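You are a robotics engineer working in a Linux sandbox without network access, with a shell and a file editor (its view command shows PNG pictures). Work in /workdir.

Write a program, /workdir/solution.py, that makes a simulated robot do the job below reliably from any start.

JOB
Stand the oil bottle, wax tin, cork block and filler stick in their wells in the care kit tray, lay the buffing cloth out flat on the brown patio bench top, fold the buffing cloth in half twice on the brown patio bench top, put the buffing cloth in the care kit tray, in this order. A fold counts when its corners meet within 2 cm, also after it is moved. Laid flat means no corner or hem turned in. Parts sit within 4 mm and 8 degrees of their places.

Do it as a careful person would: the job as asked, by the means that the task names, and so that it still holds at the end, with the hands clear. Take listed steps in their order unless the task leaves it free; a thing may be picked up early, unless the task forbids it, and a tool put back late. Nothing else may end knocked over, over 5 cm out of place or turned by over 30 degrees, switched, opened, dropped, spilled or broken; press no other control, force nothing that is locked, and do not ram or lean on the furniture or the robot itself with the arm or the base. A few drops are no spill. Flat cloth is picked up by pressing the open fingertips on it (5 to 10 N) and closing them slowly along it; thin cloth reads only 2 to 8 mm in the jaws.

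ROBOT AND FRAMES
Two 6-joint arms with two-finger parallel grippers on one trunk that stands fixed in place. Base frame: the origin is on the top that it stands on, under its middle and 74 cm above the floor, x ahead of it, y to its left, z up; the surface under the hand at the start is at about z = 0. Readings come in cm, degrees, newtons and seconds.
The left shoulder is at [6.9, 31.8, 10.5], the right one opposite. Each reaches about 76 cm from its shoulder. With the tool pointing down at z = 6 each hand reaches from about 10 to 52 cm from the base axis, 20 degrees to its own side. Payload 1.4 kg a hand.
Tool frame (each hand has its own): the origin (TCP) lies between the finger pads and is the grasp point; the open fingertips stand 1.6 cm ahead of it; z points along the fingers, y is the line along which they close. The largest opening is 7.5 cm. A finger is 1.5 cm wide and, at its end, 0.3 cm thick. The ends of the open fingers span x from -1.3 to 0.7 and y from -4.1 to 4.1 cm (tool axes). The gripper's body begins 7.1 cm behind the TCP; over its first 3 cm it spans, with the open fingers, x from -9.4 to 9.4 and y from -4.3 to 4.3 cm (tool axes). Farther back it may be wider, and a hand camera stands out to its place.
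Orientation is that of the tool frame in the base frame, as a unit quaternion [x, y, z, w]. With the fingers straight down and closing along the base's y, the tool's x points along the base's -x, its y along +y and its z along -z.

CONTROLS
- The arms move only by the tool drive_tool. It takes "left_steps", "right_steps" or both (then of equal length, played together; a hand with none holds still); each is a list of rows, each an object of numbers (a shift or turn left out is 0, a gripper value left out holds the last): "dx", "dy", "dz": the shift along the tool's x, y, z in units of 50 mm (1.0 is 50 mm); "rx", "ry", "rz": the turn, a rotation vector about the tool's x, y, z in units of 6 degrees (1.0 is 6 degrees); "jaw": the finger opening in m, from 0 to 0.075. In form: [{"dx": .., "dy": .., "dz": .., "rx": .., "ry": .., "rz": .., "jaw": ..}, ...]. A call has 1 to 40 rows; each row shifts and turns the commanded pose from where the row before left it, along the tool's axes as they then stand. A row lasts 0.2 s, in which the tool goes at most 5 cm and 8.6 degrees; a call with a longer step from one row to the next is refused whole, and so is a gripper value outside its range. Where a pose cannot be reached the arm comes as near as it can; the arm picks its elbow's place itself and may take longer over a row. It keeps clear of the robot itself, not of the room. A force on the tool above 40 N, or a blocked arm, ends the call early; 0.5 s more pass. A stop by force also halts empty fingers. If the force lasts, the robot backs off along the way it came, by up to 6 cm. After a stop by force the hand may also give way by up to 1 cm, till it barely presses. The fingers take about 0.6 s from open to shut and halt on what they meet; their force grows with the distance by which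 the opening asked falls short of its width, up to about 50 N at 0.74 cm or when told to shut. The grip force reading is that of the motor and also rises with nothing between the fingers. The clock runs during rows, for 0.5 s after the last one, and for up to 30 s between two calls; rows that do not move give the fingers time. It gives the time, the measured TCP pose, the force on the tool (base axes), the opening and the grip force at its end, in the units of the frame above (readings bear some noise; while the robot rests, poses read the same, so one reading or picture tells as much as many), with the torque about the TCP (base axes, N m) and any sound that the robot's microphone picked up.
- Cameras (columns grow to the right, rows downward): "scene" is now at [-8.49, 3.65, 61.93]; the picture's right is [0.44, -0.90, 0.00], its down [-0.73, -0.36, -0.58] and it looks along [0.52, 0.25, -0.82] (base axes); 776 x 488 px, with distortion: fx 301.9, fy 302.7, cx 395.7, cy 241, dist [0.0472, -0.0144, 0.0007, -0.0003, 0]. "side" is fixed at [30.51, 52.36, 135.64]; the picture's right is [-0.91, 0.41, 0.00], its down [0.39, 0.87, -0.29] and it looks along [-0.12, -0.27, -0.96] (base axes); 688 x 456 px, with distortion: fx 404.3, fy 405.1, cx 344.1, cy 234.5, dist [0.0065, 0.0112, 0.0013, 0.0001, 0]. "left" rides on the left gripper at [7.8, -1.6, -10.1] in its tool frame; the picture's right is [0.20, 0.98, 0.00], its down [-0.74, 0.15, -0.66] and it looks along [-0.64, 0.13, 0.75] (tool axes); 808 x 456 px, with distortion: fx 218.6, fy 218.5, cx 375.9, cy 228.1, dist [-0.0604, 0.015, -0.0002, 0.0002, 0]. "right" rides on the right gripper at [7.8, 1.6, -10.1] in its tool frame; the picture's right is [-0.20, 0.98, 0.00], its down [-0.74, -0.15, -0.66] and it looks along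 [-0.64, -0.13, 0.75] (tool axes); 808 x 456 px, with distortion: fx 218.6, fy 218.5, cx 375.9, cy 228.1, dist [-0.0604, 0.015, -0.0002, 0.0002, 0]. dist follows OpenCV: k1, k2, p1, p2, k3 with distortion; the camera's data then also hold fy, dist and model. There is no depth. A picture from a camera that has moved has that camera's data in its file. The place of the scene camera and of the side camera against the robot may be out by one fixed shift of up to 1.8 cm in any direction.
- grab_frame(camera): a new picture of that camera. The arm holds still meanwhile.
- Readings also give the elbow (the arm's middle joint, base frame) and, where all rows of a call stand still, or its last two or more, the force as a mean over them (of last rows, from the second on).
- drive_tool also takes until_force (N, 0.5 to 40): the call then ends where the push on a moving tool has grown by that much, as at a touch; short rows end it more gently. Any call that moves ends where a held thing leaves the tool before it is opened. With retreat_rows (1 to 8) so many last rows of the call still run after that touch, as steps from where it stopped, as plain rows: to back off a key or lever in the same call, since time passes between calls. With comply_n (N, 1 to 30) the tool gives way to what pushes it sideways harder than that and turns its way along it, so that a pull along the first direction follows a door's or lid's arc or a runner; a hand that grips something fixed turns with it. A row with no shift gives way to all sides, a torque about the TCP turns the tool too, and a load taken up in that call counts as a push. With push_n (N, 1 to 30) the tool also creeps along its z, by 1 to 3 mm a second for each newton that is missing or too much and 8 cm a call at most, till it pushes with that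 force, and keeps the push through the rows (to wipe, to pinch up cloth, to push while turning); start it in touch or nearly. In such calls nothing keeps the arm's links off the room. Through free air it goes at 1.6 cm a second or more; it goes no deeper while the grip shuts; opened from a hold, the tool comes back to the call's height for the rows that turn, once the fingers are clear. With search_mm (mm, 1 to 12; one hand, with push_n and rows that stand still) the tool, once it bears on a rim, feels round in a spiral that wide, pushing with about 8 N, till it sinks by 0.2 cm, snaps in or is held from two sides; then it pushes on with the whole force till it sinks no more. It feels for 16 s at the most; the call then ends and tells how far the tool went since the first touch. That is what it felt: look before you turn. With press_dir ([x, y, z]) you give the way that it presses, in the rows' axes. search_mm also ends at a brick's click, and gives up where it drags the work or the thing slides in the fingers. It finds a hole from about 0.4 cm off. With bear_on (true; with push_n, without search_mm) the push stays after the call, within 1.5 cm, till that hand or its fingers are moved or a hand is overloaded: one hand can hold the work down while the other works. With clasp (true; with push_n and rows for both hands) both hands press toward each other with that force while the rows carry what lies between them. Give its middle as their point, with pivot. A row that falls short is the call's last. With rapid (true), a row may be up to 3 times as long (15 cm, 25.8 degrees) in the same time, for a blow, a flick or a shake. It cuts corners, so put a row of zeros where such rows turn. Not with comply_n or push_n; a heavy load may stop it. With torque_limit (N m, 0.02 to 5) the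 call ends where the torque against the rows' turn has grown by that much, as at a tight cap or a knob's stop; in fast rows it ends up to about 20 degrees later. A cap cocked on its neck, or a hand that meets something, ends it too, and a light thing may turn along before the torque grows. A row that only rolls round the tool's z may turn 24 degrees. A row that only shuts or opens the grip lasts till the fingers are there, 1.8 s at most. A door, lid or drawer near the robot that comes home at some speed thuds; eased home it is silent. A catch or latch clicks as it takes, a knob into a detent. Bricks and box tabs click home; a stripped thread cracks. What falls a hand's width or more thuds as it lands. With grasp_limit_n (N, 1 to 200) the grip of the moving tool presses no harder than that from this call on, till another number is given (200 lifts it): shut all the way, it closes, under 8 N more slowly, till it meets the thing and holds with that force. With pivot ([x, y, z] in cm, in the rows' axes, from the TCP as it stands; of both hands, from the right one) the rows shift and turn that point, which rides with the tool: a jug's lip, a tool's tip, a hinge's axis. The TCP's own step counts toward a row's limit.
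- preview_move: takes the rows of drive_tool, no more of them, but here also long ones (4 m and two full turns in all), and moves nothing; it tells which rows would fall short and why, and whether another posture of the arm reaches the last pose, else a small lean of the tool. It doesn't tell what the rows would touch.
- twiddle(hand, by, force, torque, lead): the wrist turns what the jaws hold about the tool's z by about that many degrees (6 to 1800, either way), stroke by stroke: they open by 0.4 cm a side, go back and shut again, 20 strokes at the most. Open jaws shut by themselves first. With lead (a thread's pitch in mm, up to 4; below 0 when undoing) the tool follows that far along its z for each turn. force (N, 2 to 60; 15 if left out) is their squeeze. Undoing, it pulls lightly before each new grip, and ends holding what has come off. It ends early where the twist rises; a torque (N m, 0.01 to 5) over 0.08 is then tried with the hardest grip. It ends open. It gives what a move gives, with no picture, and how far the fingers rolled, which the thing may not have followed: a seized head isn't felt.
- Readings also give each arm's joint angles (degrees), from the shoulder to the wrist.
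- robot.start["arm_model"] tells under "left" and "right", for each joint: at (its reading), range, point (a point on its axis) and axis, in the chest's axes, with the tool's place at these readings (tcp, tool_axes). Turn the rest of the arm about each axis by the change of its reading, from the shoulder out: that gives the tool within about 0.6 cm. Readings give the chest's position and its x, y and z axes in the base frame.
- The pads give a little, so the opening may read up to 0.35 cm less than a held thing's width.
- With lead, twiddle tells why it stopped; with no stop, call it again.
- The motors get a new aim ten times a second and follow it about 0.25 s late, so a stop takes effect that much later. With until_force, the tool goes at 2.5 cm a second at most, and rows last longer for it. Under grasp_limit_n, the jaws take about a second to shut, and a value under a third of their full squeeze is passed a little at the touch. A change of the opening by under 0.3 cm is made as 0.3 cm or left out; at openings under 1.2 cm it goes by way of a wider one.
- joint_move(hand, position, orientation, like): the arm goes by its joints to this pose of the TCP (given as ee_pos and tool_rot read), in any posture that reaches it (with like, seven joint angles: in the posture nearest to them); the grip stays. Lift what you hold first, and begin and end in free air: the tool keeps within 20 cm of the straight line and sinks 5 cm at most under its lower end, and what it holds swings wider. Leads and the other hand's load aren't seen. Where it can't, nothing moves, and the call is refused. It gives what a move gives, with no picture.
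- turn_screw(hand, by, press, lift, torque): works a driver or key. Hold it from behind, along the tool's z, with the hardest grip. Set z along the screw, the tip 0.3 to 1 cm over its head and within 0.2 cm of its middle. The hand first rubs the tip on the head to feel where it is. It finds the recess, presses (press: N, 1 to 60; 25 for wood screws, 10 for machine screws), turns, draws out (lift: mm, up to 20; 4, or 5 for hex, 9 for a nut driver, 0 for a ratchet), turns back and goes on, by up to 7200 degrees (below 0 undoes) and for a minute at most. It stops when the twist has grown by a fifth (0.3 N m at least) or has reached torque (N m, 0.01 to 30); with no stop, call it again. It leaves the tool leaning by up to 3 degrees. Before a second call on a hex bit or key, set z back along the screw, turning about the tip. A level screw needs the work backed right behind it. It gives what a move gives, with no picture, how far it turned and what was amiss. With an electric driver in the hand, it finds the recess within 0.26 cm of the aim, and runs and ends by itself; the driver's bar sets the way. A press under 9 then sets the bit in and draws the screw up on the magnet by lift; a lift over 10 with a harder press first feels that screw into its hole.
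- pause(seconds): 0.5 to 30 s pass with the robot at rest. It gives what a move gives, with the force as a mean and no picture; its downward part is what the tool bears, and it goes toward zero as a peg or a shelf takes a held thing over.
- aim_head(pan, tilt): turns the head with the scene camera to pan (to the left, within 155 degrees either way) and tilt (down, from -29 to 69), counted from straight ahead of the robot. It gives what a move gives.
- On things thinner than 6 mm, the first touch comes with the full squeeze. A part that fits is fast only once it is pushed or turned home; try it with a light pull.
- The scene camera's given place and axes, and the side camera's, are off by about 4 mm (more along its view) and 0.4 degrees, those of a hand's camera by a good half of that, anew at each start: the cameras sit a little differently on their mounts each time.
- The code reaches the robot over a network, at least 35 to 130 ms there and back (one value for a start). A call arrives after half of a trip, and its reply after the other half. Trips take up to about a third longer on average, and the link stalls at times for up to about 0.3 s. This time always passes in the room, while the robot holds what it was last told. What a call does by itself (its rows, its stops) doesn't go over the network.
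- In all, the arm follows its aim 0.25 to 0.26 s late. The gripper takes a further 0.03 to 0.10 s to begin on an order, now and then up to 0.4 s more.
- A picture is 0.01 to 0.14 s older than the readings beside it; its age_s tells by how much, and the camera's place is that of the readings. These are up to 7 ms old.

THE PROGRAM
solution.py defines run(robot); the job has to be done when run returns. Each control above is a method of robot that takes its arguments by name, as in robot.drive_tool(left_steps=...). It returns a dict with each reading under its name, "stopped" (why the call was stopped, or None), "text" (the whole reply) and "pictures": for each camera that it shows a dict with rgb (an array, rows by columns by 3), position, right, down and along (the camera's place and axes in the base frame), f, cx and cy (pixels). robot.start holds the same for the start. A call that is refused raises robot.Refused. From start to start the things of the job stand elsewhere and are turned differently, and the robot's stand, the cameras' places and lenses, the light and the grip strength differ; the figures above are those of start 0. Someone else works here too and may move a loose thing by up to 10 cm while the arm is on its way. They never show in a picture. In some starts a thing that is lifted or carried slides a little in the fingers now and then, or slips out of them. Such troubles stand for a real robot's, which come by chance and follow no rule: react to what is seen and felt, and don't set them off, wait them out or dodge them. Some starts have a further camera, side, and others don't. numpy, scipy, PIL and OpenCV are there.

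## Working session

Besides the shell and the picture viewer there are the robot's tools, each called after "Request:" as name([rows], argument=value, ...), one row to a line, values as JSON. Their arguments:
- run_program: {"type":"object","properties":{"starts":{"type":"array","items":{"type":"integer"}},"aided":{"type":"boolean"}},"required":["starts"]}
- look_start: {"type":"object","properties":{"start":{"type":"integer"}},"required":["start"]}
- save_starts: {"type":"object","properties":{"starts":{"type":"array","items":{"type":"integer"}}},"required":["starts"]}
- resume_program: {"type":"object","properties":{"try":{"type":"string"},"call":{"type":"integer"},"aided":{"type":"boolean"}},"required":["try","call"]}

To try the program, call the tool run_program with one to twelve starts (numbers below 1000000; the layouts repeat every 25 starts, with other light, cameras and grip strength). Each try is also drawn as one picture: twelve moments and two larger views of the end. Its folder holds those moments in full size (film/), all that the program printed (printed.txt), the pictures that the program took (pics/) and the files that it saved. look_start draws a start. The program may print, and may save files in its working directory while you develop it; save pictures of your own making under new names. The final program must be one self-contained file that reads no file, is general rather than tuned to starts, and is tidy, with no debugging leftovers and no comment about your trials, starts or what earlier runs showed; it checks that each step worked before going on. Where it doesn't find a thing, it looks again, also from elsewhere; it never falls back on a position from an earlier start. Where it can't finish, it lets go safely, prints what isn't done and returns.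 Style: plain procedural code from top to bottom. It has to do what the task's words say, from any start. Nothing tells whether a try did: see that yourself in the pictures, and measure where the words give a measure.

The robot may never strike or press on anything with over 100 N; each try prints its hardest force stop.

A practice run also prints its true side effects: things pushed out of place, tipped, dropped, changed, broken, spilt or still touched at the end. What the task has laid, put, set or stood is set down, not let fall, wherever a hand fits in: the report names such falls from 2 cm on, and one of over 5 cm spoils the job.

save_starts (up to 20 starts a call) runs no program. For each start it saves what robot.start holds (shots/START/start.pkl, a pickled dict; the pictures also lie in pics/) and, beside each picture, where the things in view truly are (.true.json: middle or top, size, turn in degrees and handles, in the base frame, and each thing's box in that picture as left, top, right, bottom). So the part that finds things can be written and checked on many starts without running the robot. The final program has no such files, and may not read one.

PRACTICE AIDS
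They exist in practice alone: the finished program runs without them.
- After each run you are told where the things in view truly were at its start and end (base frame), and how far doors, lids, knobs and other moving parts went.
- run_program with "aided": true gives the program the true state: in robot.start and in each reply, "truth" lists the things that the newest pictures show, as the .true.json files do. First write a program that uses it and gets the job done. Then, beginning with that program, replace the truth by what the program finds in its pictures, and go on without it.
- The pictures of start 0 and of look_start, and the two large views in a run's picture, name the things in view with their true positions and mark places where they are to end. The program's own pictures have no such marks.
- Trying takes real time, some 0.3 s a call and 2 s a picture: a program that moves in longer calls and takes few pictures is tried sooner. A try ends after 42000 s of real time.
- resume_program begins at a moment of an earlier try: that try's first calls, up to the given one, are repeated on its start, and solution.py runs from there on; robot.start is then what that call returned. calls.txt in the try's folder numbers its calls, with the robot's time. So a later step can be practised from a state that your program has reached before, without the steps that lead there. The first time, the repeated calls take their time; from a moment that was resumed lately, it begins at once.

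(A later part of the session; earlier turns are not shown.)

```bash
cd /workdir/dev && for s in 199 203 205 206 208; do echo == $s; grep "^#\|stagger\|true\|in bay\|overhang\|excess\|arch\|corner" ../runs/216_start$s/log.txt | cut -c1-230 | tail -48; done
```

```text
== 199
    edge 13    edge 0    edge 13    edge 2  corner right [-0.27 -0.01]
    edge 3    edge 12    edge 4    edge 13  corner right [-0.28  0.23]
    edge 6    edge 13    edge 7    edge 13  corner left [2.09 0.6 ]
  arch [-0.75 -0.93  0.33] 0.67
# open   B [ 57.7 -28.9   0.8] rel [ 0.7 -0.6  0.2] [-32.    1.7   0.5] [-32.8   1.8  -0.7] MAX 33.6 | held-tip [-4.6  1.1 -1.4] [-5.4  1.2 -2.6] z 2.7 w [4.43, 4.5] 
# in     B [ 57.7 -28.9   0.8] rel [ 0.7 -0.6  0.2] [-32.1   1.7   0.4] [-32.7   1.7  -0.7] MAX 33.5 | held-tip [-3.4 -1.8 -1.5] [-4.  -1.8 -2.6] z 2.7 w [4.43, 4.52] 
    edge 13    edge 7    edge 13    edge 7  corner right [-0.34  1.1 ]
  excess 2.71
# deep   B [ 57.7 -28.9   0.8] rel [ 0.7 -0.6  0.2] [-33.9   2.4   0.8] [-34.3   2.2  -0.7] MAX 35.1 | held-tip [-3.2 -2.1 -1.1] [-3.6 -2.3 -2.6] z 2.7 w [4.71, 4.52] 
    edge 7    edge 5    edge 13    edge 5  corner right [0.48 0.01]
  overhang 3.21
# shut   B [ 57.6 -29.    0.8] rel [ 0.7 -0.5  0.3] [-33.8   3.2   2.5] [-34.2   2.6   0.8] MAX 35.0 | held-tip [-2.4 -1.8  1.5] [-2.8 -2.4 -0.2] z 1.8 w [4.69, 0.25] 
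    edge 13    edge 9    edge 13    edge 9  corner left [-0.34  0.75]
# lshut  B [ 57.1 -28.6   0.9] rel [ 0.7 -0.6  0.2] [-33.2   2.9   2.4] [-34.    2.6   0.9] MAX 34.9 | held-tip [-2.1 -1.7  1.6] [-2.9 -2.   0.1] z 1.7 w [0.23, 0.25] 
# arc    B [ 53.9 -30.1   0.9] rel [ 0.7 -0.5  0.2] [-16.7   4.4  13.4] [-19.    4.7  13.1] MAX 24.1 | held-tip [ 0.9 -1.4  3.5] [-1.4 -1.1  3.2] z 10.8 w [0.21, 0.25] 
    edge 12    edge 0    edge 12    edge 0  corner left [0.16 0.  ]
    edge 13    edge 13    edge 13    edge 13  corner right [-0.92  2.71]
# arc    B [ 53.9 -30.1   0.9] rel [ 0.7 -0.5  0.2] [-3.5  2.1  8. ] [-4.3  3.8  9.5] MAX 11.4 | held-tip [ 2.7 -1.   2.6] [1.9 0.7 4.1] z 6.3 w [0.21, 0.25] 
    edge 12    edge 13    edge 13    edge 13  corner left [-0.13 -1.36]
    edge 12    edge 13    edge 13    edge 13  corner right [ 0.48 -1.42]
# arc    B [ 54.1 -30.1   0.8] rel [ 0.6 -0.6  0.2] [-0.2  1.5  3.2] [-1.3  3.4  4.6] MAX 6.2 | held-tip [ 2.9 -0.9  2.4] [1.8 1.  3.8] z 1.6 w [0.21, 0.25] 
# swept  B [ 54.1 -30.1   0.9] rel [ 0.6 -0.6  0.1] [-0.2  1.3  2.8] [-0.4  3.4  4.4] MAX 6.0 | held-tip [ 2.9 -1.1  2.1] [2.7 1.  3.7] z 1.6 w [1.61, 0.25] 
# end    B [ 54.3 -30.3   0.8] rel [ 0.6 -0.4  0.3] [ 0.2 -0.1  0.4] [0.  0.9 2.1] MAX 2.3 | held-tip [ 4.   2.9 -5.9] [ 3.8  3.9 -4.2] z 7.1 w [1.61, 1.44] 
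  in bay 0.0 [  9.15 -48.02   0.  ] [ 28.27 -28.68   0.  ] length 18.3
  in bay 0.0 [ -8.12 -52.59   0.  ] [ 14.34 -30.12   0.  ] length 17.7
  in bay 0.0 [ -8.25 -50.41   0.  ] [ 10.48 -32.32   0.  ] length 17.7
  stagger -1 [0.  0.4]
  true [-0.3 -0.6  0.2] [-0.1 -0.2  0.3] [0.5 0.3 1.8] dy 0.9 dx 0.8 MAX 2.0
  stagger 1 [0.5 0.2]
  true [-0.3 -0.6  0.2] [-0.1 -0.2  0.3] [0.5 0.3 1.8] dy 0.9 dx 0.8 MAX 2.0
    edge 3    edge 13    edge 2    edge 13  corner left [-1.74 -2.33]
  in bay 1.0 [-9.13 -9.93  0.  ] [10.37  9.18  0.  ] length 17.9
  stagger 1 [0.6 0.2]
  true [-0.2 -0.4  0.1] [-0.1 -0.2  0.3] [0.5 0.4 2.1] dy 0.8 dx 0.7 MAX 2.3
== 203
    edge 6    edge 11    edge 6    edge 13  corner right [-0.26  0.07]
    edge 8    edge 13    edge 8    edge 13  corner left [2.8  1.01]
  arch [-0.79 -0.54 -0.02] 0.54
# open   B [ 58.3 -29.7   0.1] rel [-0.1  0.1  0.2] [-33.2   1.6   0.6] [-33.1   1.6   0.3] MAX 33.2 | held-tip [-6.1  0.5 -1.6] [-6.   0.5 -1.9] z 2.3 w [4.44, 4.51] 
# in     B [ 58.3 -29.7   0.1] rel [-0.1  0.1  0.2] [-33.2   1.6   0.5] [-32.9   1.5   0.2] MAX 33.2 | held-tip [-4.8 -2.9 -1.7] [-4.5 -3.  -2. ] z 2.3 w [4.44, 4.51] 
    edge 0    edge 9    edge 13    edge 8  corner right [-0.44  1.3 ]
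  excess 3.18
# deep   B [ 58.3 -29.7   0.1] rel [-0.2  0.1  0.2] [-34.9   2.7   1.7] [-34.4   2.2   0.8] MAX 35.0 | held-tip [-4.  -2.7 -0.5] [-3.5 -3.2 -1.4] z 2.3 w [4.73, 4.51] 
    edge 9    edge 3    edge 13    edge 4  corner right [-0.01  0.69]
  overhang 2.45
# shut   B [ 58.3 -29.7   0.1] rel [-0.2  0.1  0.2] [-35.    3.    2.8] [-34.6   3.    2.3] MAX 35.2 | held-tip [-2.9 -2.9  1.8] [-2.5 -2.9  1.3] z 1.1 w [4.7, 0.24] 
    edge 13    edge 9    edge 13    edge 9  corner left [-0.86  0.75]
# lshut  B [ 57.9 -29.2   0.1] rel [-0.2  0.1  0.2] [-34.7   2.6   2.8] [-34.2   2.5   2.3] MAX 34.9 | held-tip [-3.  -2.8  1.8] [-2.5 -2.9  1.3] z 1.1 w [0.17, 0.24] 
# arc    B [ 55.3 -30.4   0.1] rel [-0.2  0.1  0.2] [-17.6   3.9  14.7] [-18.9   4.4  14.9] MAX 24.5 | held-tip [ 0.9 -2.5  3.9] [-0.4 -2.   4.1] z 10.9 w [0.19, 0.24] 
    edge 12    edge 0    edge 13    edge 12  corner left [ 0.85 -0.94]
    edge 13    edge 3    edge 13    edge 13  corner right [-2.18  1.16]
# arc    B [ 55.3 -30.4   0.1] rel [-0.2  0.1  0.2] [-4.1  1.5  9.6] [-4.4  2.4 10.2] MAX 11.4 | held-tip [ 2.6 -2.4  3.3] [ 2.3 -1.5  3.9] z 6.4 w [0.19, 0.24] 
    edge 13    edge 13    edge 13    edge 13  corner left [-0.4   0.01]
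    edge 13    edge 13    edge 13    edge 13  corner right [1.01 0.07]
# arc    B [ 55.4 -30.3   0.1] rel [-0.2  0.   0.2] [-0.3  0.9  4.9] [-0.4  1.7  5.3] MAX 5.6 | held-tip [ 2.8 -2.3  3.2] [ 2.7 -1.5  3.6] z 1.8 w [0.19, 0.24] 
# swept  B [ 55.5 -30.4   0.1] rel [-0.2  0.1  0.2] [-0.4  1.   4.8] [-0.5  1.9  5.4] MAX 5.7 | held-tip [ 2.8 -2.3  3.1] [ 2.7 -1.4  3.7] z 1.8 w [1.58, 0.24] 
# end    B [ 55.5 -30.4   0.1] rel [-0.1  0.   0.2] [ 0.5 -1.1  0.1] [ 0.2 -0.6  0.4] MAX 1.3 | held-tip [ 4.   1.5 -6.6] [ 3.7  2.  -6.3] z 6.8 w [1.58, 1.44] 
  in bay 0.0 [  9.87 -53.68   0.  ] [ 28.87 -34.27   0.  ] length 17.9
  in bay 0.0 [ -6.72 -58.69   0.  ] [ 17.68 -34.29   0.  ] length 17.8
  in bay 0.0 [ -7.92 -57.29   0.  ] [ 14.89 -34.69   0.  ] length 17.8
  in bay 0.0 [ -7.73 -55.09   0.  ] [ 11.47 -36.88   0.  ] length 17.7
  stagger -1 [0.1 2.1]
  true [-1.2 -0.4  0. ] [0.  0.2 0.2] [-1.   0.3  0.3] dy 0.7 dx 1.2 MAX 1.4
  stagger 1 [0.  0.3]
  true [-1.2 -0.4  0. ] [0.  0.2 0.2] [-1.   0.3  0.3] dy 0.7 dx 1.2 MAX 1.4
TROUBLE the folded cloth's corners don't meet
    edge 8    edge 5    edge 13    edge 5  corner right [-0.14 -0.74]
    edge 3    edge 11    edge 3    edge 13  corner right [-0.27  0.19]
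    edge 9    edge 4    edge 13    edge 4  corner right [-0.07 -0.17]
    edge 3    edge 10    edge 3    edge 13  corner right [-0.4   0.08]
== 205
# arc    B [ 53.7 -29.8   0.3] rel [0.1 0.2 0.1] [-3.5  3.9  7.5] [-3.9  4.1  9.3] MAX 10.9 | held-tip [ 1.6 -0.5  1.5] [ 1.2 -0.3  3.3] z 6.3 w [0.24, 0.24] 
    edge 13    edge 13    edge 13    edge 13  corner left [-0.28  0.28]
    edge 13    edge 13    edge 13    edge 13  corner right [0.75 0.42]
# arc    B [ 53.8 -29.8   0.3] rel [0.1 0.2 0.2] [-0.1  3.4  2.6] [-1.1  3.7  5. ] MAX 6.3 | held-tip [ 1.6 -0.6  1. ] [ 0.6 -0.3  3.4] z 1.9 w [0.24, 0.24] 
# swept  B [ 53.5 -30.1   0.4] rel [0.2 0.1 0.2] [0.2 3.7 2.4] [0.  4.2 4.5] MAX 6.2 | held-tip [ 1.6 -0.6  1. ] [ 1.4 -0.1  3.1] z 1.8 w [1.56, 0.24] 
# end    B [ 53.5 -30.3   0.2] rel [0.1 0.1 0.1] [ 1.1  2.3 -0.1] [1.5 1.8 0.5] MAX 2.6 | held-tip [ 2.5  3.7 -6.8] [ 2.9  3.2 -6.2] z 6.9 w [1.56, 1.44] 
  in bay 0.0 [  8.88 -46.94   0.  ] [ 29.16 -27.43   0.  ] length 18.8
  in bay 0.0 [ -7.86 -52.55   0.  ] [ 14.47 -30.61   0.  ] length 17.7
  in bay 0.0 [ -8.25 -51.13   0.  ] [ 12.05 -31.42   0.  ] length 17.6
  stagger -1 [0.  2.4]
  true [-2.3  0.3  0.1] [-2.2  0.3  0.2] [-1.4 -0.4  0.6] dy 0.7 dx 2.3 MAX 2.3
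  stagger 1 [0.  0.4]
  true [-2.3  0.3  0.1] [-2.2  0.3  0.2] [-1.4 -0.4  0.6] dy 0.7 dx 2.3 MAX 2.3
TROUBLE the folded cloth's corners don't meet
    edge 9    edge 1    edge 13    edge 1  corner right [-0.22 -0.  ]
    edge 3    edge 11    edge 3    edge 13  corner right [-0.14  0.23]
    edge 6    edge 13    edge 7    edge 13  corner left [3.13 0.6 ]
  arch [-0.68 -0.86  0.25] 0.7
# open   B [ 59.1 -29.1   0.1] rel [-0.8  0.5  1. ] [-34.1   0.    0.1] [-33.9   0.1   0. ] MAX 34.1 | held-tip [-7.5  1.  -2.4] [-7.3  1.1 -2.5] z 2.6 w [4.52, 4.48] 
# in     B [ 59.1 -29.1   0.1] rel [-0.8  0.5  1. ] [-34.1   0.    0.1] [-33.9   0.1   0. ] MAX 34.1 | held-tip [-5.9 -2.1 -2.4] [-5.7 -2.  -2.5] z 2.6 w [4.52, 4.48] 
    edge 7    edge 9    edge 13    edge 9  corner right [0.42 0.75]
  excess 3.52
# deep   B [ 59.1 -29.1   0.1] rel [-0.8  0.5  1. ] [-35.2   0.1   0.1] [-35.1   0.3   0. ] MAX 35.2 | held-tip [-4.6 -2.8 -2.4] [-4.5 -2.6 -2.5] z 2.6 w [4.52, 4.48] 
    edge 8    edge 4    edge 13    edge 4  corner right [0.72 0.54]
  overhang 2.65
# shut   B [ 59.1 -29.1   0.1] rel [-0.8  0.5  1. ] [-35.5   0.5   1.9] [-35.2   0.8   1.5] MAX 35.6 | held-tip [-3.5 -2.8  0.4] [-3.2 -2.5 -0. ] z 1.6 w [4.52, 0.24] 
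    edge 13    edge 9    edge 13    edge 9  corner left [-0.75  0.22]
# lshut  B [ 58.4 -28.5   0.2] rel [-0.9  0.5  0.9] [-34.9   0.    2. ] [-34.6   0.2   1.5] MAX 35.0 | held-tip [-3.5 -2.7  0.6] [-3.2 -2.5  0.1] z 1.6 w [0.28, 0.24] 
# arc    B [ 55.1 -29.7   0.1] rel [-0.9  0.4  1. ] [-17.9   2.9  14.9] [-18.7   3.5  14.8] MAX 24.1 | held-tip [-0.6 -1.7  4. ] [-1.4 -1.1  3.9] z 11.0 w [0.24, 0.24] 
    edge 13    edge 0    edge 13    edge 13  corner left [ 0.28 -0.56]
    edge 13    edge 6    edge 13    edge 13  corner right [-2.27  1.21]
# arc    B [ 55.1 -29.7   0.1] rel [-0.9  0.4  1. ] [-4.5  2.4  9.9] [-4.9  3.2 10.2] MAX 11.8 | held-tip [ 1.4 -1.   3.5] [ 1.  -0.2  3.8] z 6.5 w [0.24, 0.24] 
    edge 13    edge 13    edge 13    edge 13  corner left [-0.34  0.13]
    edge 13    edge 13    edge 13    edge 13  corner right [1.01 0.28]
# arc    B [ 55.1 -29.7   0.1] rel [-0.8  0.4  1. ] [-0.7  2.1  4.8] [-1.1  3.   5.2] MAX 6.1 | held-tip [ 1.8 -1.   3.1] [ 1.4 -0.1  3.5] z 1.8 w [0.24, 0.24] 
# swept  B [ 55.2 -30.    0.1] rel [-0.9  0.4  1. ] [-0.8  2.6  4.9] [-0.8  3.1  4.9] MAX 5.9 | held-tip [ 1.8 -0.8  3.3] [ 1.8 -0.3  3.3] z 1.7 w [1.56, 0.24] 
# end    B [ 55.2 -30.    0.2] rel [-0.7  0.3  0.7] [-0.1 -0.1  1.3] [0.4 1.1 1.1] MAX 1.6 | held-tip [ 2.5  2.5 -5.3] [ 3.   3.7 -5.5] z 6.8 w [1.56, 1.44] 
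  in bay 0.0 [  9.85 -47.72   0.  ] [ 28.57 -28.82   0.  ] length 17.8
  in bay 0.0 [ -7.91 -53.76   0.  ] [ 15.88 -29.58   0.  ] length 17.7
  in bay 0.0 [ -8.97 -50.6    0.  ] [  9.95 -32.08   0.  ] length 17.6
  stagger -1 [1.5 0. ]
  true [0.3 0.7 0.7] [ 1.  -0.3  1. ] [-0.1  0.1  1.3] dy 1.0 dx 1.1 MAX 1.4
  stagger 1 [0.  0.8]
  true [0.3 0.7 0.7] [ 1.  -0.3  1. ] [-0.1  0.1  1.3] dy 1.0 dx 1.1 MAX 1.4
    edge 6    edge 13    edge 7    edge 13  corner left [-1.16 -1.71]
  in bay 1.0 [-8.64 -8.58  0.  ] [10.29  9.92  0.  ] length 17.9
  stagger 1 [0. 1.]
  true [0.3 0.3 0.5] [ 1.  -0.5  1. ] [-0.1 -0.2  1.1] dy 0.8 dx 1.1 MAX 1.5
== 206
    edge 4    edge 5    edge 13    edge 7  corner right [ 0.07 -0.08]
    edge 0    edge 7    edge 0    edge 9  corner right [-0.   -0.01]
    edge 7    edge 13    edge 7    edge 13  corner left [2.33 0.42]
  arch [ 0.64 -0.78  0.08] 0.66
# open   B [ 56.5 -27.3   0.9] rel [-0.1 -1.4  0.2] [-32.7   1.2  -0.6] [-32.5   1.1  -0.8] MAX 32.7 | held-tip [-6.   1.1 -2.1] [-5.8  1.  -2.3] z 2.4 w [4.58, 4.44] 
# in     B [ 56.5 -27.3   0.9] rel [-0.1 -1.4  0.2] [-32.7   1.2  -0.6] [-32.4   1.1  -0.8] MAX 32.7 | held-tip [-6.  -1.7 -2.1] [-5.7 -1.8 -2.3] z 2.4 w [4.58, 4.45] 
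    edge 0    edge 10    edge 13    edge 9  corner right [-0.67  0.95]
  excess 3.78
# deep   B [ 56.4 -27.4   0.9] rel [-0.1 -1.4  0.2] [-34.3   1.9  -0.3] [-34.1   1.9  -0.5] MAX 34.4 | held-tip [-4.  -2.2 -1.9] [-3.8 -2.2 -2.1] z 2.5 w [4.62, 4.47] 
    edge 8    edge 2    edge 13    edge 2  corner right [ 0.04 -0.  ]
  overhang 3.02
# shut   B [ 56.4 -27.4   0.9] rel [-0.1 -1.4  0.2] [-34.1   2.1   0.6] [-33.8   2.1   0.1] MAX 34.2 | held-tip [-3.5 -2.3 -0. ] [-3.2 -2.3 -0.5] z 1.5 w [4.61, 0.24] 
    edge 13    edge 11    edge 13    edge 11  corner left [-0.28  1.07]
# lshut  B [ 56.1 -27.1   0.9] rel [-0.1 -1.4  0.2] [-34.    2.2   1. ] [-33.6   2.1   0.4] MAX 34.1 | held-tip [-3.6 -1.9  0.4] [-3.2 -2.  -0.2] z 1.5 w [0.2, 0.24] 
# arc    B [ 52.7 -28.3   0.9] rel [-0.1 -1.4  0.2] [-15.7   3.4  14.5] [-17.7   4.   14.7] MAX 23.4 | held-tip [ 1.  -1.2  4.1] [-1.  -0.6  4.3] z 11.3 w [0.2, 0.22] 
    edge 13    edge 13    edge 13    edge 13  corner left [-0.01 -0.54]
    edge 13    edge 2    edge 13    edge 4  corner right [-0.69  1.08]
# arc    B [ 52.7 -28.3   0.9] rel [-0.1 -1.4  0.2] [-2.5  0.8  7.5] [-2.6  2.2  9.2] MAX 10.0 | held-tip [ 2.8 -1.7  1.8] [ 2.7 -0.3  3.5] z 6.6 w [0.2, 0.24] 
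    edge 13    edge 13    edge 13    edge 13  corner left [-0.22  0.07]
    edge 13    edge 13    edge 13    edge 13  corner right [0.48 0.22]
# arc    B [ 52.8 -28.4   0.9] rel [-0.1 -1.4  0.2] [0.9 0.3 2.6] [0.8 1.7 4.1] MAX 5.1 | held-tip [ 3.  -1.6  1.8] [ 2.9 -0.2  3.3] z 1.7 w [0.2, 0.24] 
# swept  B [ 52.8 -28.4   0.9] rel [-0.1 -1.5  0.3] [0.6 0.  2.2] [0.9 1.7 4. ] MAX 5.0 | held-tip [ 2.7 -1.8  1.5] [ 3.  -0.1  3.3] z 1.6 w [1.6, 0.24] 
# end    B [ 52.9 -28.5   0.7] rel [-0.1 -1.4  0.3] [ 1.2 -2.1  0.4] [ 1.5 -1.5  0.9] MAX 2.5 | held-tip [ 3.7  1.9 -6. ] [ 4.   2.5 -5.5] z 7.1 w [1.6, 1.44] 
  in bay 0.0 [ 14.11 -42.92   0.  ] [ 33.55 -22.85   0.  ] length 18.0
  in bay 0.0 [ -5.69 -51.01   0.  ] [ 17.7  -26.83   0.  ] length 17.6
  in bay 0.0 [ -5.92 -47.83   0.  ] [ 13.14 -29.57   0.  ] length 17.7
  stagger -1 [0.2 0. ]
  true [-2.1 -1.5  0.3] [-1.5 -0.1  0.3] [-1.8 -1.2  1.1] dy 1.5 dx 2.1 MAX 2.6
  stagger 1 [0.4 0. ]
  true [-2.1 -1.5  0.3] [-1.5 -0.1  0.3] [-1.8 -1.2  1.1] dy 1.5 dx 2.1 MAX 2.6
    edge 9    edge 13    edge 8    edge 13  corner left [-0.98 -0.83]
  in bay 1.0 [-10.94 -11.61   0.  ] [10.51 10.84  0.  ] length 18.3
  stagger 1 [0.3 0. ]
  true [-1.7 -0.5  0.1] [-2.4 -1.3  0.9] [-2.4 -1.   1. ] dy 1.3 dx 2.4 MAX 2.9
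== 208
    edge 13    edge 10    edge 13    edge 10  corner right [-0.05  0.01]
    edge 3    edge 9    edge 3    edge 13  corner right [-0.25 -0.04]
    edge 6    edge 11    edge 4    edge 11  corner left [2.49 0.69]
  arch [ 0.07 -1.24  0.05] 0.7
# open   B [ 56.8 -29.2   0.1] rel [-0.5  0.1  0.3] [-33.3   3.3   0.6] [-33.3   3.6   0. ] MAX 33.5 | held-tip [-6.7  1.2 -1.7] [-6.7  1.5 -2.3] z 2.4 w [4.37, 4.42] 
# in     B [ 55.9 -29.8   0.1] rel [-0.5  0.   0.3] [-32.4   3.9   0.6] [-32.3   4.1   0. ] MAX 32.6 | held-tip [-6.4 -1.3 -1.7] [-6.3 -1.1 -2.3] z 2.4 w [4.42, 4.45] 
    edge 0    edge 10    edge 13    edge 9  corner right [-0.5   1.51]
  excess 3.71
# deep   B [ 55.9 -29.8   0.1] rel [-0.5  0.1  0.3] [-34.2   4.7   0.6] [-34.   5.   0.] MAX 34.5 | held-tip [-4.9 -1.4 -1.7] [-4.7 -1.1 -2.3] z 2.4 w [4.76, 4.45] 
    edge 9    edge 4    edge 13    edge 4  corner right [0.31 1.1 ]
  overhang 3.13
# shut   B [ 55.9 -29.8   0.1] rel [-0.5  0.1  0.3] [-34.    4.8   0.9] [-33.9   5.1   0.5] MAX 34.3 | held-tip [-4.  -1.5 -0.4] [-3.9 -1.2 -0.8] z 1.4 w [4.7, 0.25] 
    edge 13    edge 10    edge 13    edge 11  corner left [-0.16  1.36]
# lshut  B [ 55.6 -29.1   0.1] rel [-0.5  0.   0.3] [-33.9   5.3   3.1] [-34.    4.9   1. ] MAX 34.5 | held-tip [-4.1 -0.4  1.8] [-4.2 -0.8 -0.3] z 1.4 w [0.2, 0.25] 
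# arc    B [ 52.7 -30.1   0.1] rel [-0.6  0.1  0.3] [-18.    5.9  15.5] [-20.3   6.1  13.7] MAX 25.2 | held-tip [-1.3 -0.1  4.6] [-3.6  0.1  2.8] z 11.0 w [0.2, 0.25] 
    edge 13    edge 13    edge 13    edge 13  corner left [-0.63 -0.48]
    edge 13    edge 5    edge 13    edge 7  corner right [-1.16  1.51]
# arc    B [ 52.7 -30.1   0.1] rel [-0.5  0.1  0.3] [-3.1  2.7  8.4] [-3.3  4.   9.4] MAX 10.7 | held-tip [ 2.9 -0.7  2.1] [2.7 0.6 3.1] z 6.4 w [0.2, 0.25] 
    edge 13    edge 13    edge 13    edge 13  corner left [-0.13  0.01]
    edge 13    edge 13    edge 13    edge 13  corner right [0.83 0.07]
# arc    B [ 52.7 -30.1   0.1] rel [-0.5  0.1  0.3] [0.6 2.2 3.8] [0.5 3.2 4.4] MAX 5.5 | held-tip [ 3.1 -0.4  2.1] [3.  0.6 2.7] z 1.8 w [0.2, 0.25] 
# swept  B [ 52.7 -30.3   0.1] rel [-0.5  0.   0.3] [0.1 1.5 2.6] [0.5 2.3 2.8] MAX 3.7 | held-tip [ 2.6 -1.5  0.9] [ 3.  -0.7  1.1] z 1.8 w [1.6, 0.25] 
# end    B [ 52.7 -30.3   0.1] rel [-0.4  0.   0.2] [ 0.6 -0.4  0. ] [1.3 0.6 0.5] MAX 1.8 | held-tip [ 3.2  2.4 -7.2] [ 3.9  3.4 -6.7] z 7.3 w [1.6, 1.43] 
  in bay 0.0 [ 12.89 -42.71   0.  ] [ 34.59 -22.42   0.  ] length 18.0
  in bay 0.0 [ -6.28 -49.92   0.  ] [ 16.68 -26.96   0.  ] length 17.6
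  in bay 0.0 [ -6.73 -48.17   0.  ] [ 11.96 -29.75   0.  ] length 17.6
  stagger -1 [0.2 1. ]
  true [-0.3 -0.7  0. ] [0.  0.3 0.2] [ 0.8 -1.1  0.6] dy 1.4 dx 1.1 MAX 1.7
  stagger 1 [0.  0.8]
  true [-0.3 -0.7  0. ] [0.  0.3 0.2] [ 0.8 -1.1  0.6] dy 1.4 dx 1.1 MAX 1.7
    edge 9    edge 13    edge 7    edge 13  corner left [-0.69 -1.21]
  in bay 1.0 [-10.86 -11.93   0.  ] [10.24  9.56  0.  ] length 18.0
  stagger 1 [0.2 0.6]
  true [-0.8 -1.1  0. ] [0.1 0.1 0.2] [ 0.  -1.4  0.3] dy 1.5 dx 0.9 MAX 1.5
```

```bash
cd /workdir/dev && for s in 197 198 199 200 201 202 203 204 205 206 207 208; do echo == $s; grep -A1 "^@" ../runs/216_start$s/log.txt | grep -v "^--" | paste - - | grep -B1 -A4 " centred " | grep " flat \| fold \| moved " | cut -c1-300; done
```

```text
== 197
@22 flat call 469 t 985 open 0.98 cover 1.06 sides [35.6 35.6 36.2 35.6] gaps [0.6 0.1 0.3 0.3] shear -0.1	   C [[54.8, -34.3, 0.7], [19.2, -34.6, 0.5], [19.1, 0.4, 0.1], [54.0, 0.3, 1.4]]
@26 fold call 496 t 1038 open 0.51 cover 0.55 sides [18.6 35.9 18.  36.2] gaps [0.6 0.3 0.1 0.4] pairs [ 1.5  1.8 34.2 34.5 35.  35.4] w [4.03, 3.95]	   C [[41.3, -37.9, 1.2], [42.3, -37.6, 0.1], [42.9, -2.6, 0.1], [42.4, -3.4, 1.6]]
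@27 fold call 504 t 1067 open 0.5 cover 0.53 sides [36.3 17.9 35.7 17.8] gaps [0.4 0.3 0.3 0.1] pairs [ 1.5  1.8 34.2 34.6 34.9 35.4] w [0.0, 0.0]	   C [[23.8, -26.0, 1.2], [24.2, -26.9, 0.1], [59.1, -28.6, 0.1], [58.3, -28.1, 1.6]]
== 198
@10 flat call 349 t 737 open 0.98 cover 1.04 sides [35.7 35.7 35.6 35.3] gaps [0.5 0.1 0.6 0.4] shear 0.1	   C [[19.0, -38.3, 0.2], [54.1, -35.5, 0.5], [51.5, -0.9, 0.2], [16.6, -3.4, 0.3]]
@14 fold call 376 t 788 open 0.5 cover 0.54 sides [18.5 36.1 18.1 35.6] gaps [0.6 0.3 0.3 0.6] pairs [ 0.4  0.6 34.7 34.7 35.1 35.1] w [3.98, 4.0]	   C [[44.0, -37.2, 0.1], [44.0, -36.8, 0.6], [43.2, -2.1, 0.4], [43.4, -2.1, 0.1]]
@15 fold call 384 t 817 open 0.5 cover 0.54 sides [36.6 17.5 37.1 17.9] gaps [0.6 0.2 0.6 1.1] pairs [ 0.4  0.6 34.8 34.9 35.2 35.2] w [0.0, 0.0]	   C [[23.6, -25.8, 0.1], [24.0, -25.8, 0.6], [58.7, -28.8, 0.4], [58.7, -29.0, 0.1]]
== 199
@18 flat call 445 t 985 open 0.99 cover 1.05 sides [36.1 35.5 35.7 35.6] gaps [0.6 1.2 0.8 0.1] shear -0.4	   C [[51.6, 3.3, 0.1], [53.2, -31.6, 1.0], [18.5, -33.1, 1.2], [16.9, 0.9, 0.1]]
@22 fold call 472 t 1038 open 0.52 cover 0.55 sides [18.4 35.8 18.4 35.8] gaps [0.  0.2 0.3 0.3] pairs [ 1.1  1.1 33.9 34.4 34.8 35.3] w [3.95, 3.95]	   C [[43.9, -2.2, 1.2], [43.9, -37.0, 1.1], [44.0, -37.5, 0.1], [43.4, -3.1, 0.9]]
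@23 fold call 480 t 1066 open 0.51 cover 0.55 sides [36.3 18.2 36.9 18. ] gaps [0.4 0.2 0.8 0.3] pairs [ 0.9  1.2 34.1 34.7 34.8 35.4] w [0.0, 0.0]	   C [[59.4, -29.1, 1.0], [24.7, -26.5, 1.1], [24.1, -26.5, 0.1], [58.7, -28.6, 0.8]]
== 200
@17 flat call 373 t 769 open 0.99 cover 1.05 sides [35.8 35.3 35.8 36.3] gaps [0.5 0.4 0.4 1.1] shear 0.1	   C [[20.5, -35.8, 0.2], [55.9, -36.4, 0.1], [55.7, -0.7, 0.4], [20.5, -1.3, 0.8]]
@21 fold call 400 t 821 open 0.5 cover 0.55 sides [18.2 36.6 18.5 35.6] gaps [0.  0.4 0.5 0.8] pairs [ 0.3  0.8 35.  35.1 35.2 35.3] w [4.0, 4.0]	   C [[43.5, -37.2, 0.1], [43.6, -37.4, 0.3], [42.5, -2.1, 0.9], [42.5, -2.2, 0.1]]
@22 fold call 408 t 849 open 0.5 cover 0.54 sides [36.4 18.  36.3 17.7] gaps [0.6 0.2 0.7 0. ] pairs [ 0.2  0.8 35.3 35.3 35.4 35.4] w [0.0, 0.0]	   C [[23.4, -26.3, 0.1], [23.3, -26.3, 0.3], [58.5, -29.6, 0.9], [58.5, -29.6, 0.1]]
== 201
@12 flat call 341 t 675 open 0.99 cover 1.05 sides [35.9 35.8 35.5 35.5] gaps [0.7 0.5 0.4 0.5] shear -0.4	   C [[18.0, 1.5, 0.1], [19.7, -33.5, 0.1], [54.7, -32.1, 0.1], [53.1, 3.3, 0.1]]
@16 fold call 368 t 726 open 0.5 cover 0.55 sides [18.7 36.5 18.4 35.6] gaps [0.8 0.4 0.6 0.3] pairs [ 0.2  0.3 35.2 35.3 35.3 35.4] w [4.05, 4.03]	   C [[43.0, -1.6, 0.3], [43.1, -36.9, 0.2], [43.1, -37.0, 0.4], [42.8, -1.7, 0.5]]
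@17 fold call 376 t 754 open 0.48 cover 0.51 sides [36.5 18.7 36.4 15.3] gaps [0.3 0.7 0.5 1.1] pairs [ 0.2  0.2 35.3 35.4 35.5 35.6] w [0.0, 0.0]	   C [[60.0, -25.3, 0.3], [24.5, -26.9, 0.2], [24.4, -26.9, 0.4], [59.8, -25.2, 0.4]]
== 202
@10 flat call 347 t 706 open 0.98 cover 1.04 sides [35.5 35.5 35.3 35.5] gaps [0.4 0.  0.6 0.5] shear 0.1	   C [[51.2, -1.6, 0.1], [15.9, -3.4, 0.1], [17.6, -38.2, 0.7], [52.8, -36.6, 0.1]]
@13 flat call 370 t 741 open 0.69 cover 0.73	   C [[46.8, -3.2, 0.1], [22.0, -5.0, 0.1], [24.5, -39.3, 0.7], [48.0, -38.2, 0.1]]
@14 flat call 390 t 790 open 0.97 cover 1.02 sides [34.6 35.6 35.2 35.7] gaps [0.5 0.1 0.7 0.5] shear -0.7	   C [[54.0, -0.2, 0.1], [19.3, 2.6, 0.1], [17.0, -32.4, 0.5], [52.0, -34.9, 0.1]]
@17 flat call 414 t 833 open 0.98 cover 1.03 sides [35.  35.6 35.1 35.7] gaps [0.4 0.2 0.7 0.4] shear -0.4	   C [[54.4, -0.2, 0.1], [19.3, 2.6, 0.1], [17.0, -32.4, 0.5], [52.0, -35.0, 0.2]]
@21 fold call 441 t 884 open 0.51 cover 0.54 sides [18.  36.1 18.1 35.5] gaps [0.2 0.3 0.3 0.2] pairs [ 0.2  0.5 34.8 35.  35.  35.2] w [4.0, 3.94]	   C [[43.6, -2.5, 0.5], [43.5, -2.3, 0.4], [42.8, -37.3, 0.3], [42.7, -37.5, 0.7]]
@22 fold call 449 t 912 open 0.5 cover 0.52 sides [36.2 17.5 35.9 17.5] gaps [0.3 0.3 0.5 0.2] pairs [ 0.3  0.4 34.9 35.1 35.2 35.4] w [0.0, 0.0]	   C [[57.6, -29.8, 0.5], [57.9, -29.7, 0.4], [22.9, -25.7, 0.3], [22.8, -25.5, 0.6]]
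== 203
@17 flat call 371 t 788 open 0.98 cover 1.03 sides [35.9 34.9 34.7 36.1] gaps [1.  0.1 0.1 0.2] shear -0.3	   C [[20.4, 0.6, 0.1], [19.3, -34.1, 0.1], [53.6, -36.1, 0.6], [56.0, -0.6, 0.1]]
@21 fold call 398 t 839 open 0.51 cover 0.55 sides [18.4 36.  18.1 36. ] gaps [0.6 0.3 0.2 0.2] pairs [ 0.2  0.4 35.  35.1 35.3 35.4] w [3.96, 3.96]	   C [[43.6, -2.0, 0.1], [43.5, -37.1, 0.5], [43.5, -37.4, 0.7], [43.5, -2.1, 0.3]]
@22 fold call 406 t 868 open 0.5 cover 0.53 sides [36.6 17.9 36.  17.7] gaps [0.6 0.3 0.4 1. ] pairs [ 0.3  0.4 35.2 35.4 35.4 35.6] w [0.0, 0.0]	   C [[59.7, -29.2, 0.1], [24.4, -27.1, 0.5], [24.2, -27.1, 0.8], [59.5, -29.1, 0.3]]
@35 flat call 590 t 1230 open 0.98 cover 1.04 sides [36.  35.4 35.2 35.4] gaps [1.1 0.2 1.  0.2] shear -0.7	   C [[22.0, 0.8, 0.1], [20.7, -32.9, 0.1], [54.0, -36.9, 0.5], [57.6, -1.8, 0.1]]
@39 fold call 617 t 1281 open 0.51 cover 0.55 sides [18.5 36.2 18.4 35.7] gaps [0.5 0.3 0.5 0.1] pairs [ 0.3  0.5 34.6 34.8 34.8 35. ] w [3.96, 3.96]	   C [[44.0, -2.2, 0.1], [42.7, -37.0, 1.1], [42.9, -37.2, 1.5], [43.8, -2.4, 0.3]]
@40 fold call 625 t 1310 open 0.5 cover 0.54 sides [37.  18.  35.4 18.1] gaps [1.  0.4 1.  0.5] pairs [ 0.3  0.5 34.7 34.9 35.  35.2] w [0.0, 0.0]	   C [[59.9, -29.6, 0.1], [25.1, -26.7, 1.1], [24.8, -26.7, 1.5], [59.7, -29.4, 0.3]]
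@53 flat call 809 t 1753 open 0.98 cover 1.04 sides [35.5 35.5 35.8 35.7] gaps [0.9 0.8 0.3 0.5] shear 0.2	   C [[55.7, -33.8, 0.1], [53.9, 1.3, 0.1], [19.5, -0.4, 0.4], [20.1, -34.9, 0.1]]
@57 fold call 836 t 1805 open 0.5 cover 0.55 sides [18.5 36.2 18.4 35.8] gaps [0.8 0.4 0.5 0.2] pairs [ 0.1  0.3 35.  35.  35.1 35.1] w [3.96, 4.01]	   C [[43.4, -37.9, 0.5], [43.7, -2.8, 0.2], [43.7, -2.9, 0.1], [43.5, -37.9, 0.2]]
@58 fold call 844 t 1833 open 0.51 cover 0.54 sides [37.  18.2 36.  17.8] gaps [0.7 0.4 0.4 0.8] pairs [ 0.2  0.3 34.9 35.  35.1 35.2] w [0.0, 0.0]	   C [[24.6, -27.4, 0.4], [59.7, -29.2, 0.2], [59.5, -29.2, 0.1], [24.5, -27.6, 0.2]]
== 204
@23 flat call 432 t 906 open 0.97 cover 1.04 sides [35.9 35.7 35.5 35.3] gaps [0.  1.1 0.4 0.8] shear 0.3	   C [[18.9, -34.2, 0.3], [53.8, -35.4, 0.1], [54.5, -0.3, 0.9], [19.8, 0.2, 1.3]]
@27 fold call 459 t 952 open 0.52 cover 0.55 sides [18.2 36.  18.2 36. ] gaps [0.3 0.2 0.2 1. ] pairs [ 0.5  1.2 35.1 35.1 35.1 35.1] w [4.0, 4.0]	   C [[43.1, -37.2, 0.1], [42.6, -37.2, 0.3], [42.9, -2.1, 1.3], [43.2, -2.1, 0.1]]
@28 fold call 467 t 981 open 0.51 cover 0.54 sides [36.  17.9 36.6 17.8] gaps [0.3 0.3 0.5 0.3] pairs [ 0.5  1.1 35.1 35.2 35.2 35.3] w [0.0, 0.0]	   C [[24.5, -26.8, 0.1], [24.6, -26.3, 0.3], [59.7, -28.5, 1.2], [59.6, -28.8, 0.1]]
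== 205
@6 flat call 272 t 525 open 0.95 cover 1.01 sides [34.8 34.8 34.9 35.3] gaps [0.2 0.1 1.1 0.8] shear -0.1	   C [[51.6, -3.9, 0.1], [17.0, -2.4, 0.1], [15.3, -36.6, 0.1], [49.0, -38.6, 0.9]]
@10 fold call 299 t 573 open 0.5 cover 0.53 sides [17.8 35.8 17.8 35.3] gaps [0.2 0.1 0.4 0.3] pairs [ 0.4  1.3 34.4 34.6 34.6 34.9] w [4.0, 4.0]	   C [[42.9, -2.0, 0.4], [43.2, -2.3, 0.3], [42.7, -36.9, 0.6], [41.6, -36.6, 1.3]]
@11 fold call 307 t 602 open 0.5 cover 0.52 sides [36.3 17.4 35.6 17.5] gaps [0.3 0.4 0.7 0.1] pairs [ 0.5  1.4 34.5 34.6 34.9 35. ] w [0.0, 0.0]	   C [[58.1, -29.5, 0.4], [57.7, -29.7, 0.3], [23.4, -25.1, 0.6], [23.7, -23.9, 1.3]]
@26 flat call 537 t 1068 open 0.98 cover 1.04 sides [36.2 35.4 35.1 35.3] gaps [0.8 0.2 0.5 0.4] shear -0.3	   C [[19.4, 0.4, 0.1], [19.3, -34.7, 0.1], [53.7, -35.8, 0.1], [54.5, -0.9, 0.8]]
@30 fold call 564 t 1119 open 0.51 cover 0.54 sides [18.4 35.8 18.4 36. ] gaps [0.6 0.3 0.3 1. ] pairs [ 0.2  1.4 34.5 34.7 35.3 35.5] w [4.0, 4.0]	   C [[43.1, -2.1, 0.1], [42.4, -37.4, 0.1], [42.5, -37.6, 0.2], [42.6, -2.9, 1.1]]
@31 fold call 572 t 1148 open 0.51 cover 0.53 sides [36.3 17.9 35.5 17.3] gaps [0.4 0.2 0.4 0.2] pairs [ 0.2  1.4 34.4 34.5 35.3 35.4] w [0.0, 0.0]	   C [[60.1, -28.6, 0.1], [24.8, -28.5, 0.1], [24.7, -28.6, 0.2], [59.2, -28.1, 1.1]]
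== 206
@11 flat call 383 t 765 open 0.99 cover 1.04 sides [35.5 35.3 35.7 35.8] gaps [0.3 1.2 0.4 0.5] shear 0.1	   C [[20.5, -39.6, 0.1], [55.9, -37.0, 0.2], [52.4, -1.8, 0.1], [19.0, -6.0, 0.1]]
@15 fold call 410 t 815 open 0.5 cover 0.54 sides [17.9 36.6 18.3 35.6] gaps [0.5 0.2 0.6 0.5] pairs [ 0.4  1.3 34.  34.2 34.4 34.6] w [3.98, 4.0]	   C [[43.2, -41.1, 0.1], [43.2, -41.5, 0.3], [43.6, -6.9, 1.6], [42.5, -7.1, 0.9]]
@16 fold call 418 t 844 open 0.5 cover 0.51 sides [33.8 17.8 37.1 17.6] gaps [1.1 0.1 0.5 0.7] pairs [ 0.5  1.4 34.5 34.5 34.9 34.9] w [0.0, 0.0]	   C [[23.2, -25.6, 0.1], [22.8, -25.5, 0.3], [57.6, -28.4, 0.8], [57.7, -27.0, 0.5]]
== 207
@25 flat call 471 t 1096 open 0.97 cover 1.06 sides [36.2 35.3 35.5 36.2] gaps [1.1 0.2 0.5 0.4] shear -0.3	   C [[55.2, -34.7, 0.1], [55.5, 0.8, 0.1], [19.9, 0.5, 0.3], [20.1, -34.2, 0.1]]
@29 fold call 498 t 1147 open 0.51 cover 0.55 sides [18.7 36.2 18.4 36. ] gaps [0.7 0.4 0.3 0.5] pairs [ 0.3  0.5 34.7 35.  35.2 35.5] w [4.0, 3.95]	   C [[43.3, -38.3, 0.4], [43.7, -3.3, 0.3], [43.6, -2.8, 0.1], [43.3, -38.0, 0.4]]
@30 fold call 506 t 1175 open 0.51 cover 0.54 sides [36.6 18.  36.1 18.1] gaps [0.5 0.4 0.3 1.1] pairs [ 0.3  0.5 34.8 35.1 35.2 35.6] w [0.0, 0.0]	   C [[24.2, -27.3, 0.5], [59.2, -29.3, 0.3], [59.7, -29.2, 0.1], [24.5, -27.4, 0.4]]
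== 208
@29 moved call 548 t 1258 open 0.97 cover 1.04 sides [36.6 35.5 34.7 35.6] gaps [0.9 0.7 0.7 0.7] shear -1.0 pairs [33.3 34.8 35.2 35.4 48.2 49.9] w [0.0, 0.0]	   C [[14.7, -3.3, 0.1], [16.0, -38.5, 0.1], [49.3, -39.2, 0.1], [50.1, -4.4, 0.1]]
@33 fold call 575 t 1308 open 0.52 cover 0.55 sides [18.  36.2 18.7 36.5] gaps [0.5 0.3 0.4 1.3] pairs [ 0.4  0.5 34.7 34.9 35.2 35.4] w [4.0, 4.03]	   C [[43.3, -6.3, 0.1], [42.5, -41.5, 0.1], [42.8, -41.7, 0.2], [43.3, -6.8, 0.3]]
@34 fold call 583 t 1338 open 0.5 cover 0.52 sides [33.6 18.  36.2 18.1] gaps [0.7 0.4 0.5 1.3] pairs [ 0.4  0.6 34.7 34.9 35.2 35.4] w [0.0, 0.0]	   C [[57.8, -28.8, -0.2], [22.8, -24.8, 0.1], [22.6, -25.1, 0.3], [57.3, -28.8, 0.2]]
```

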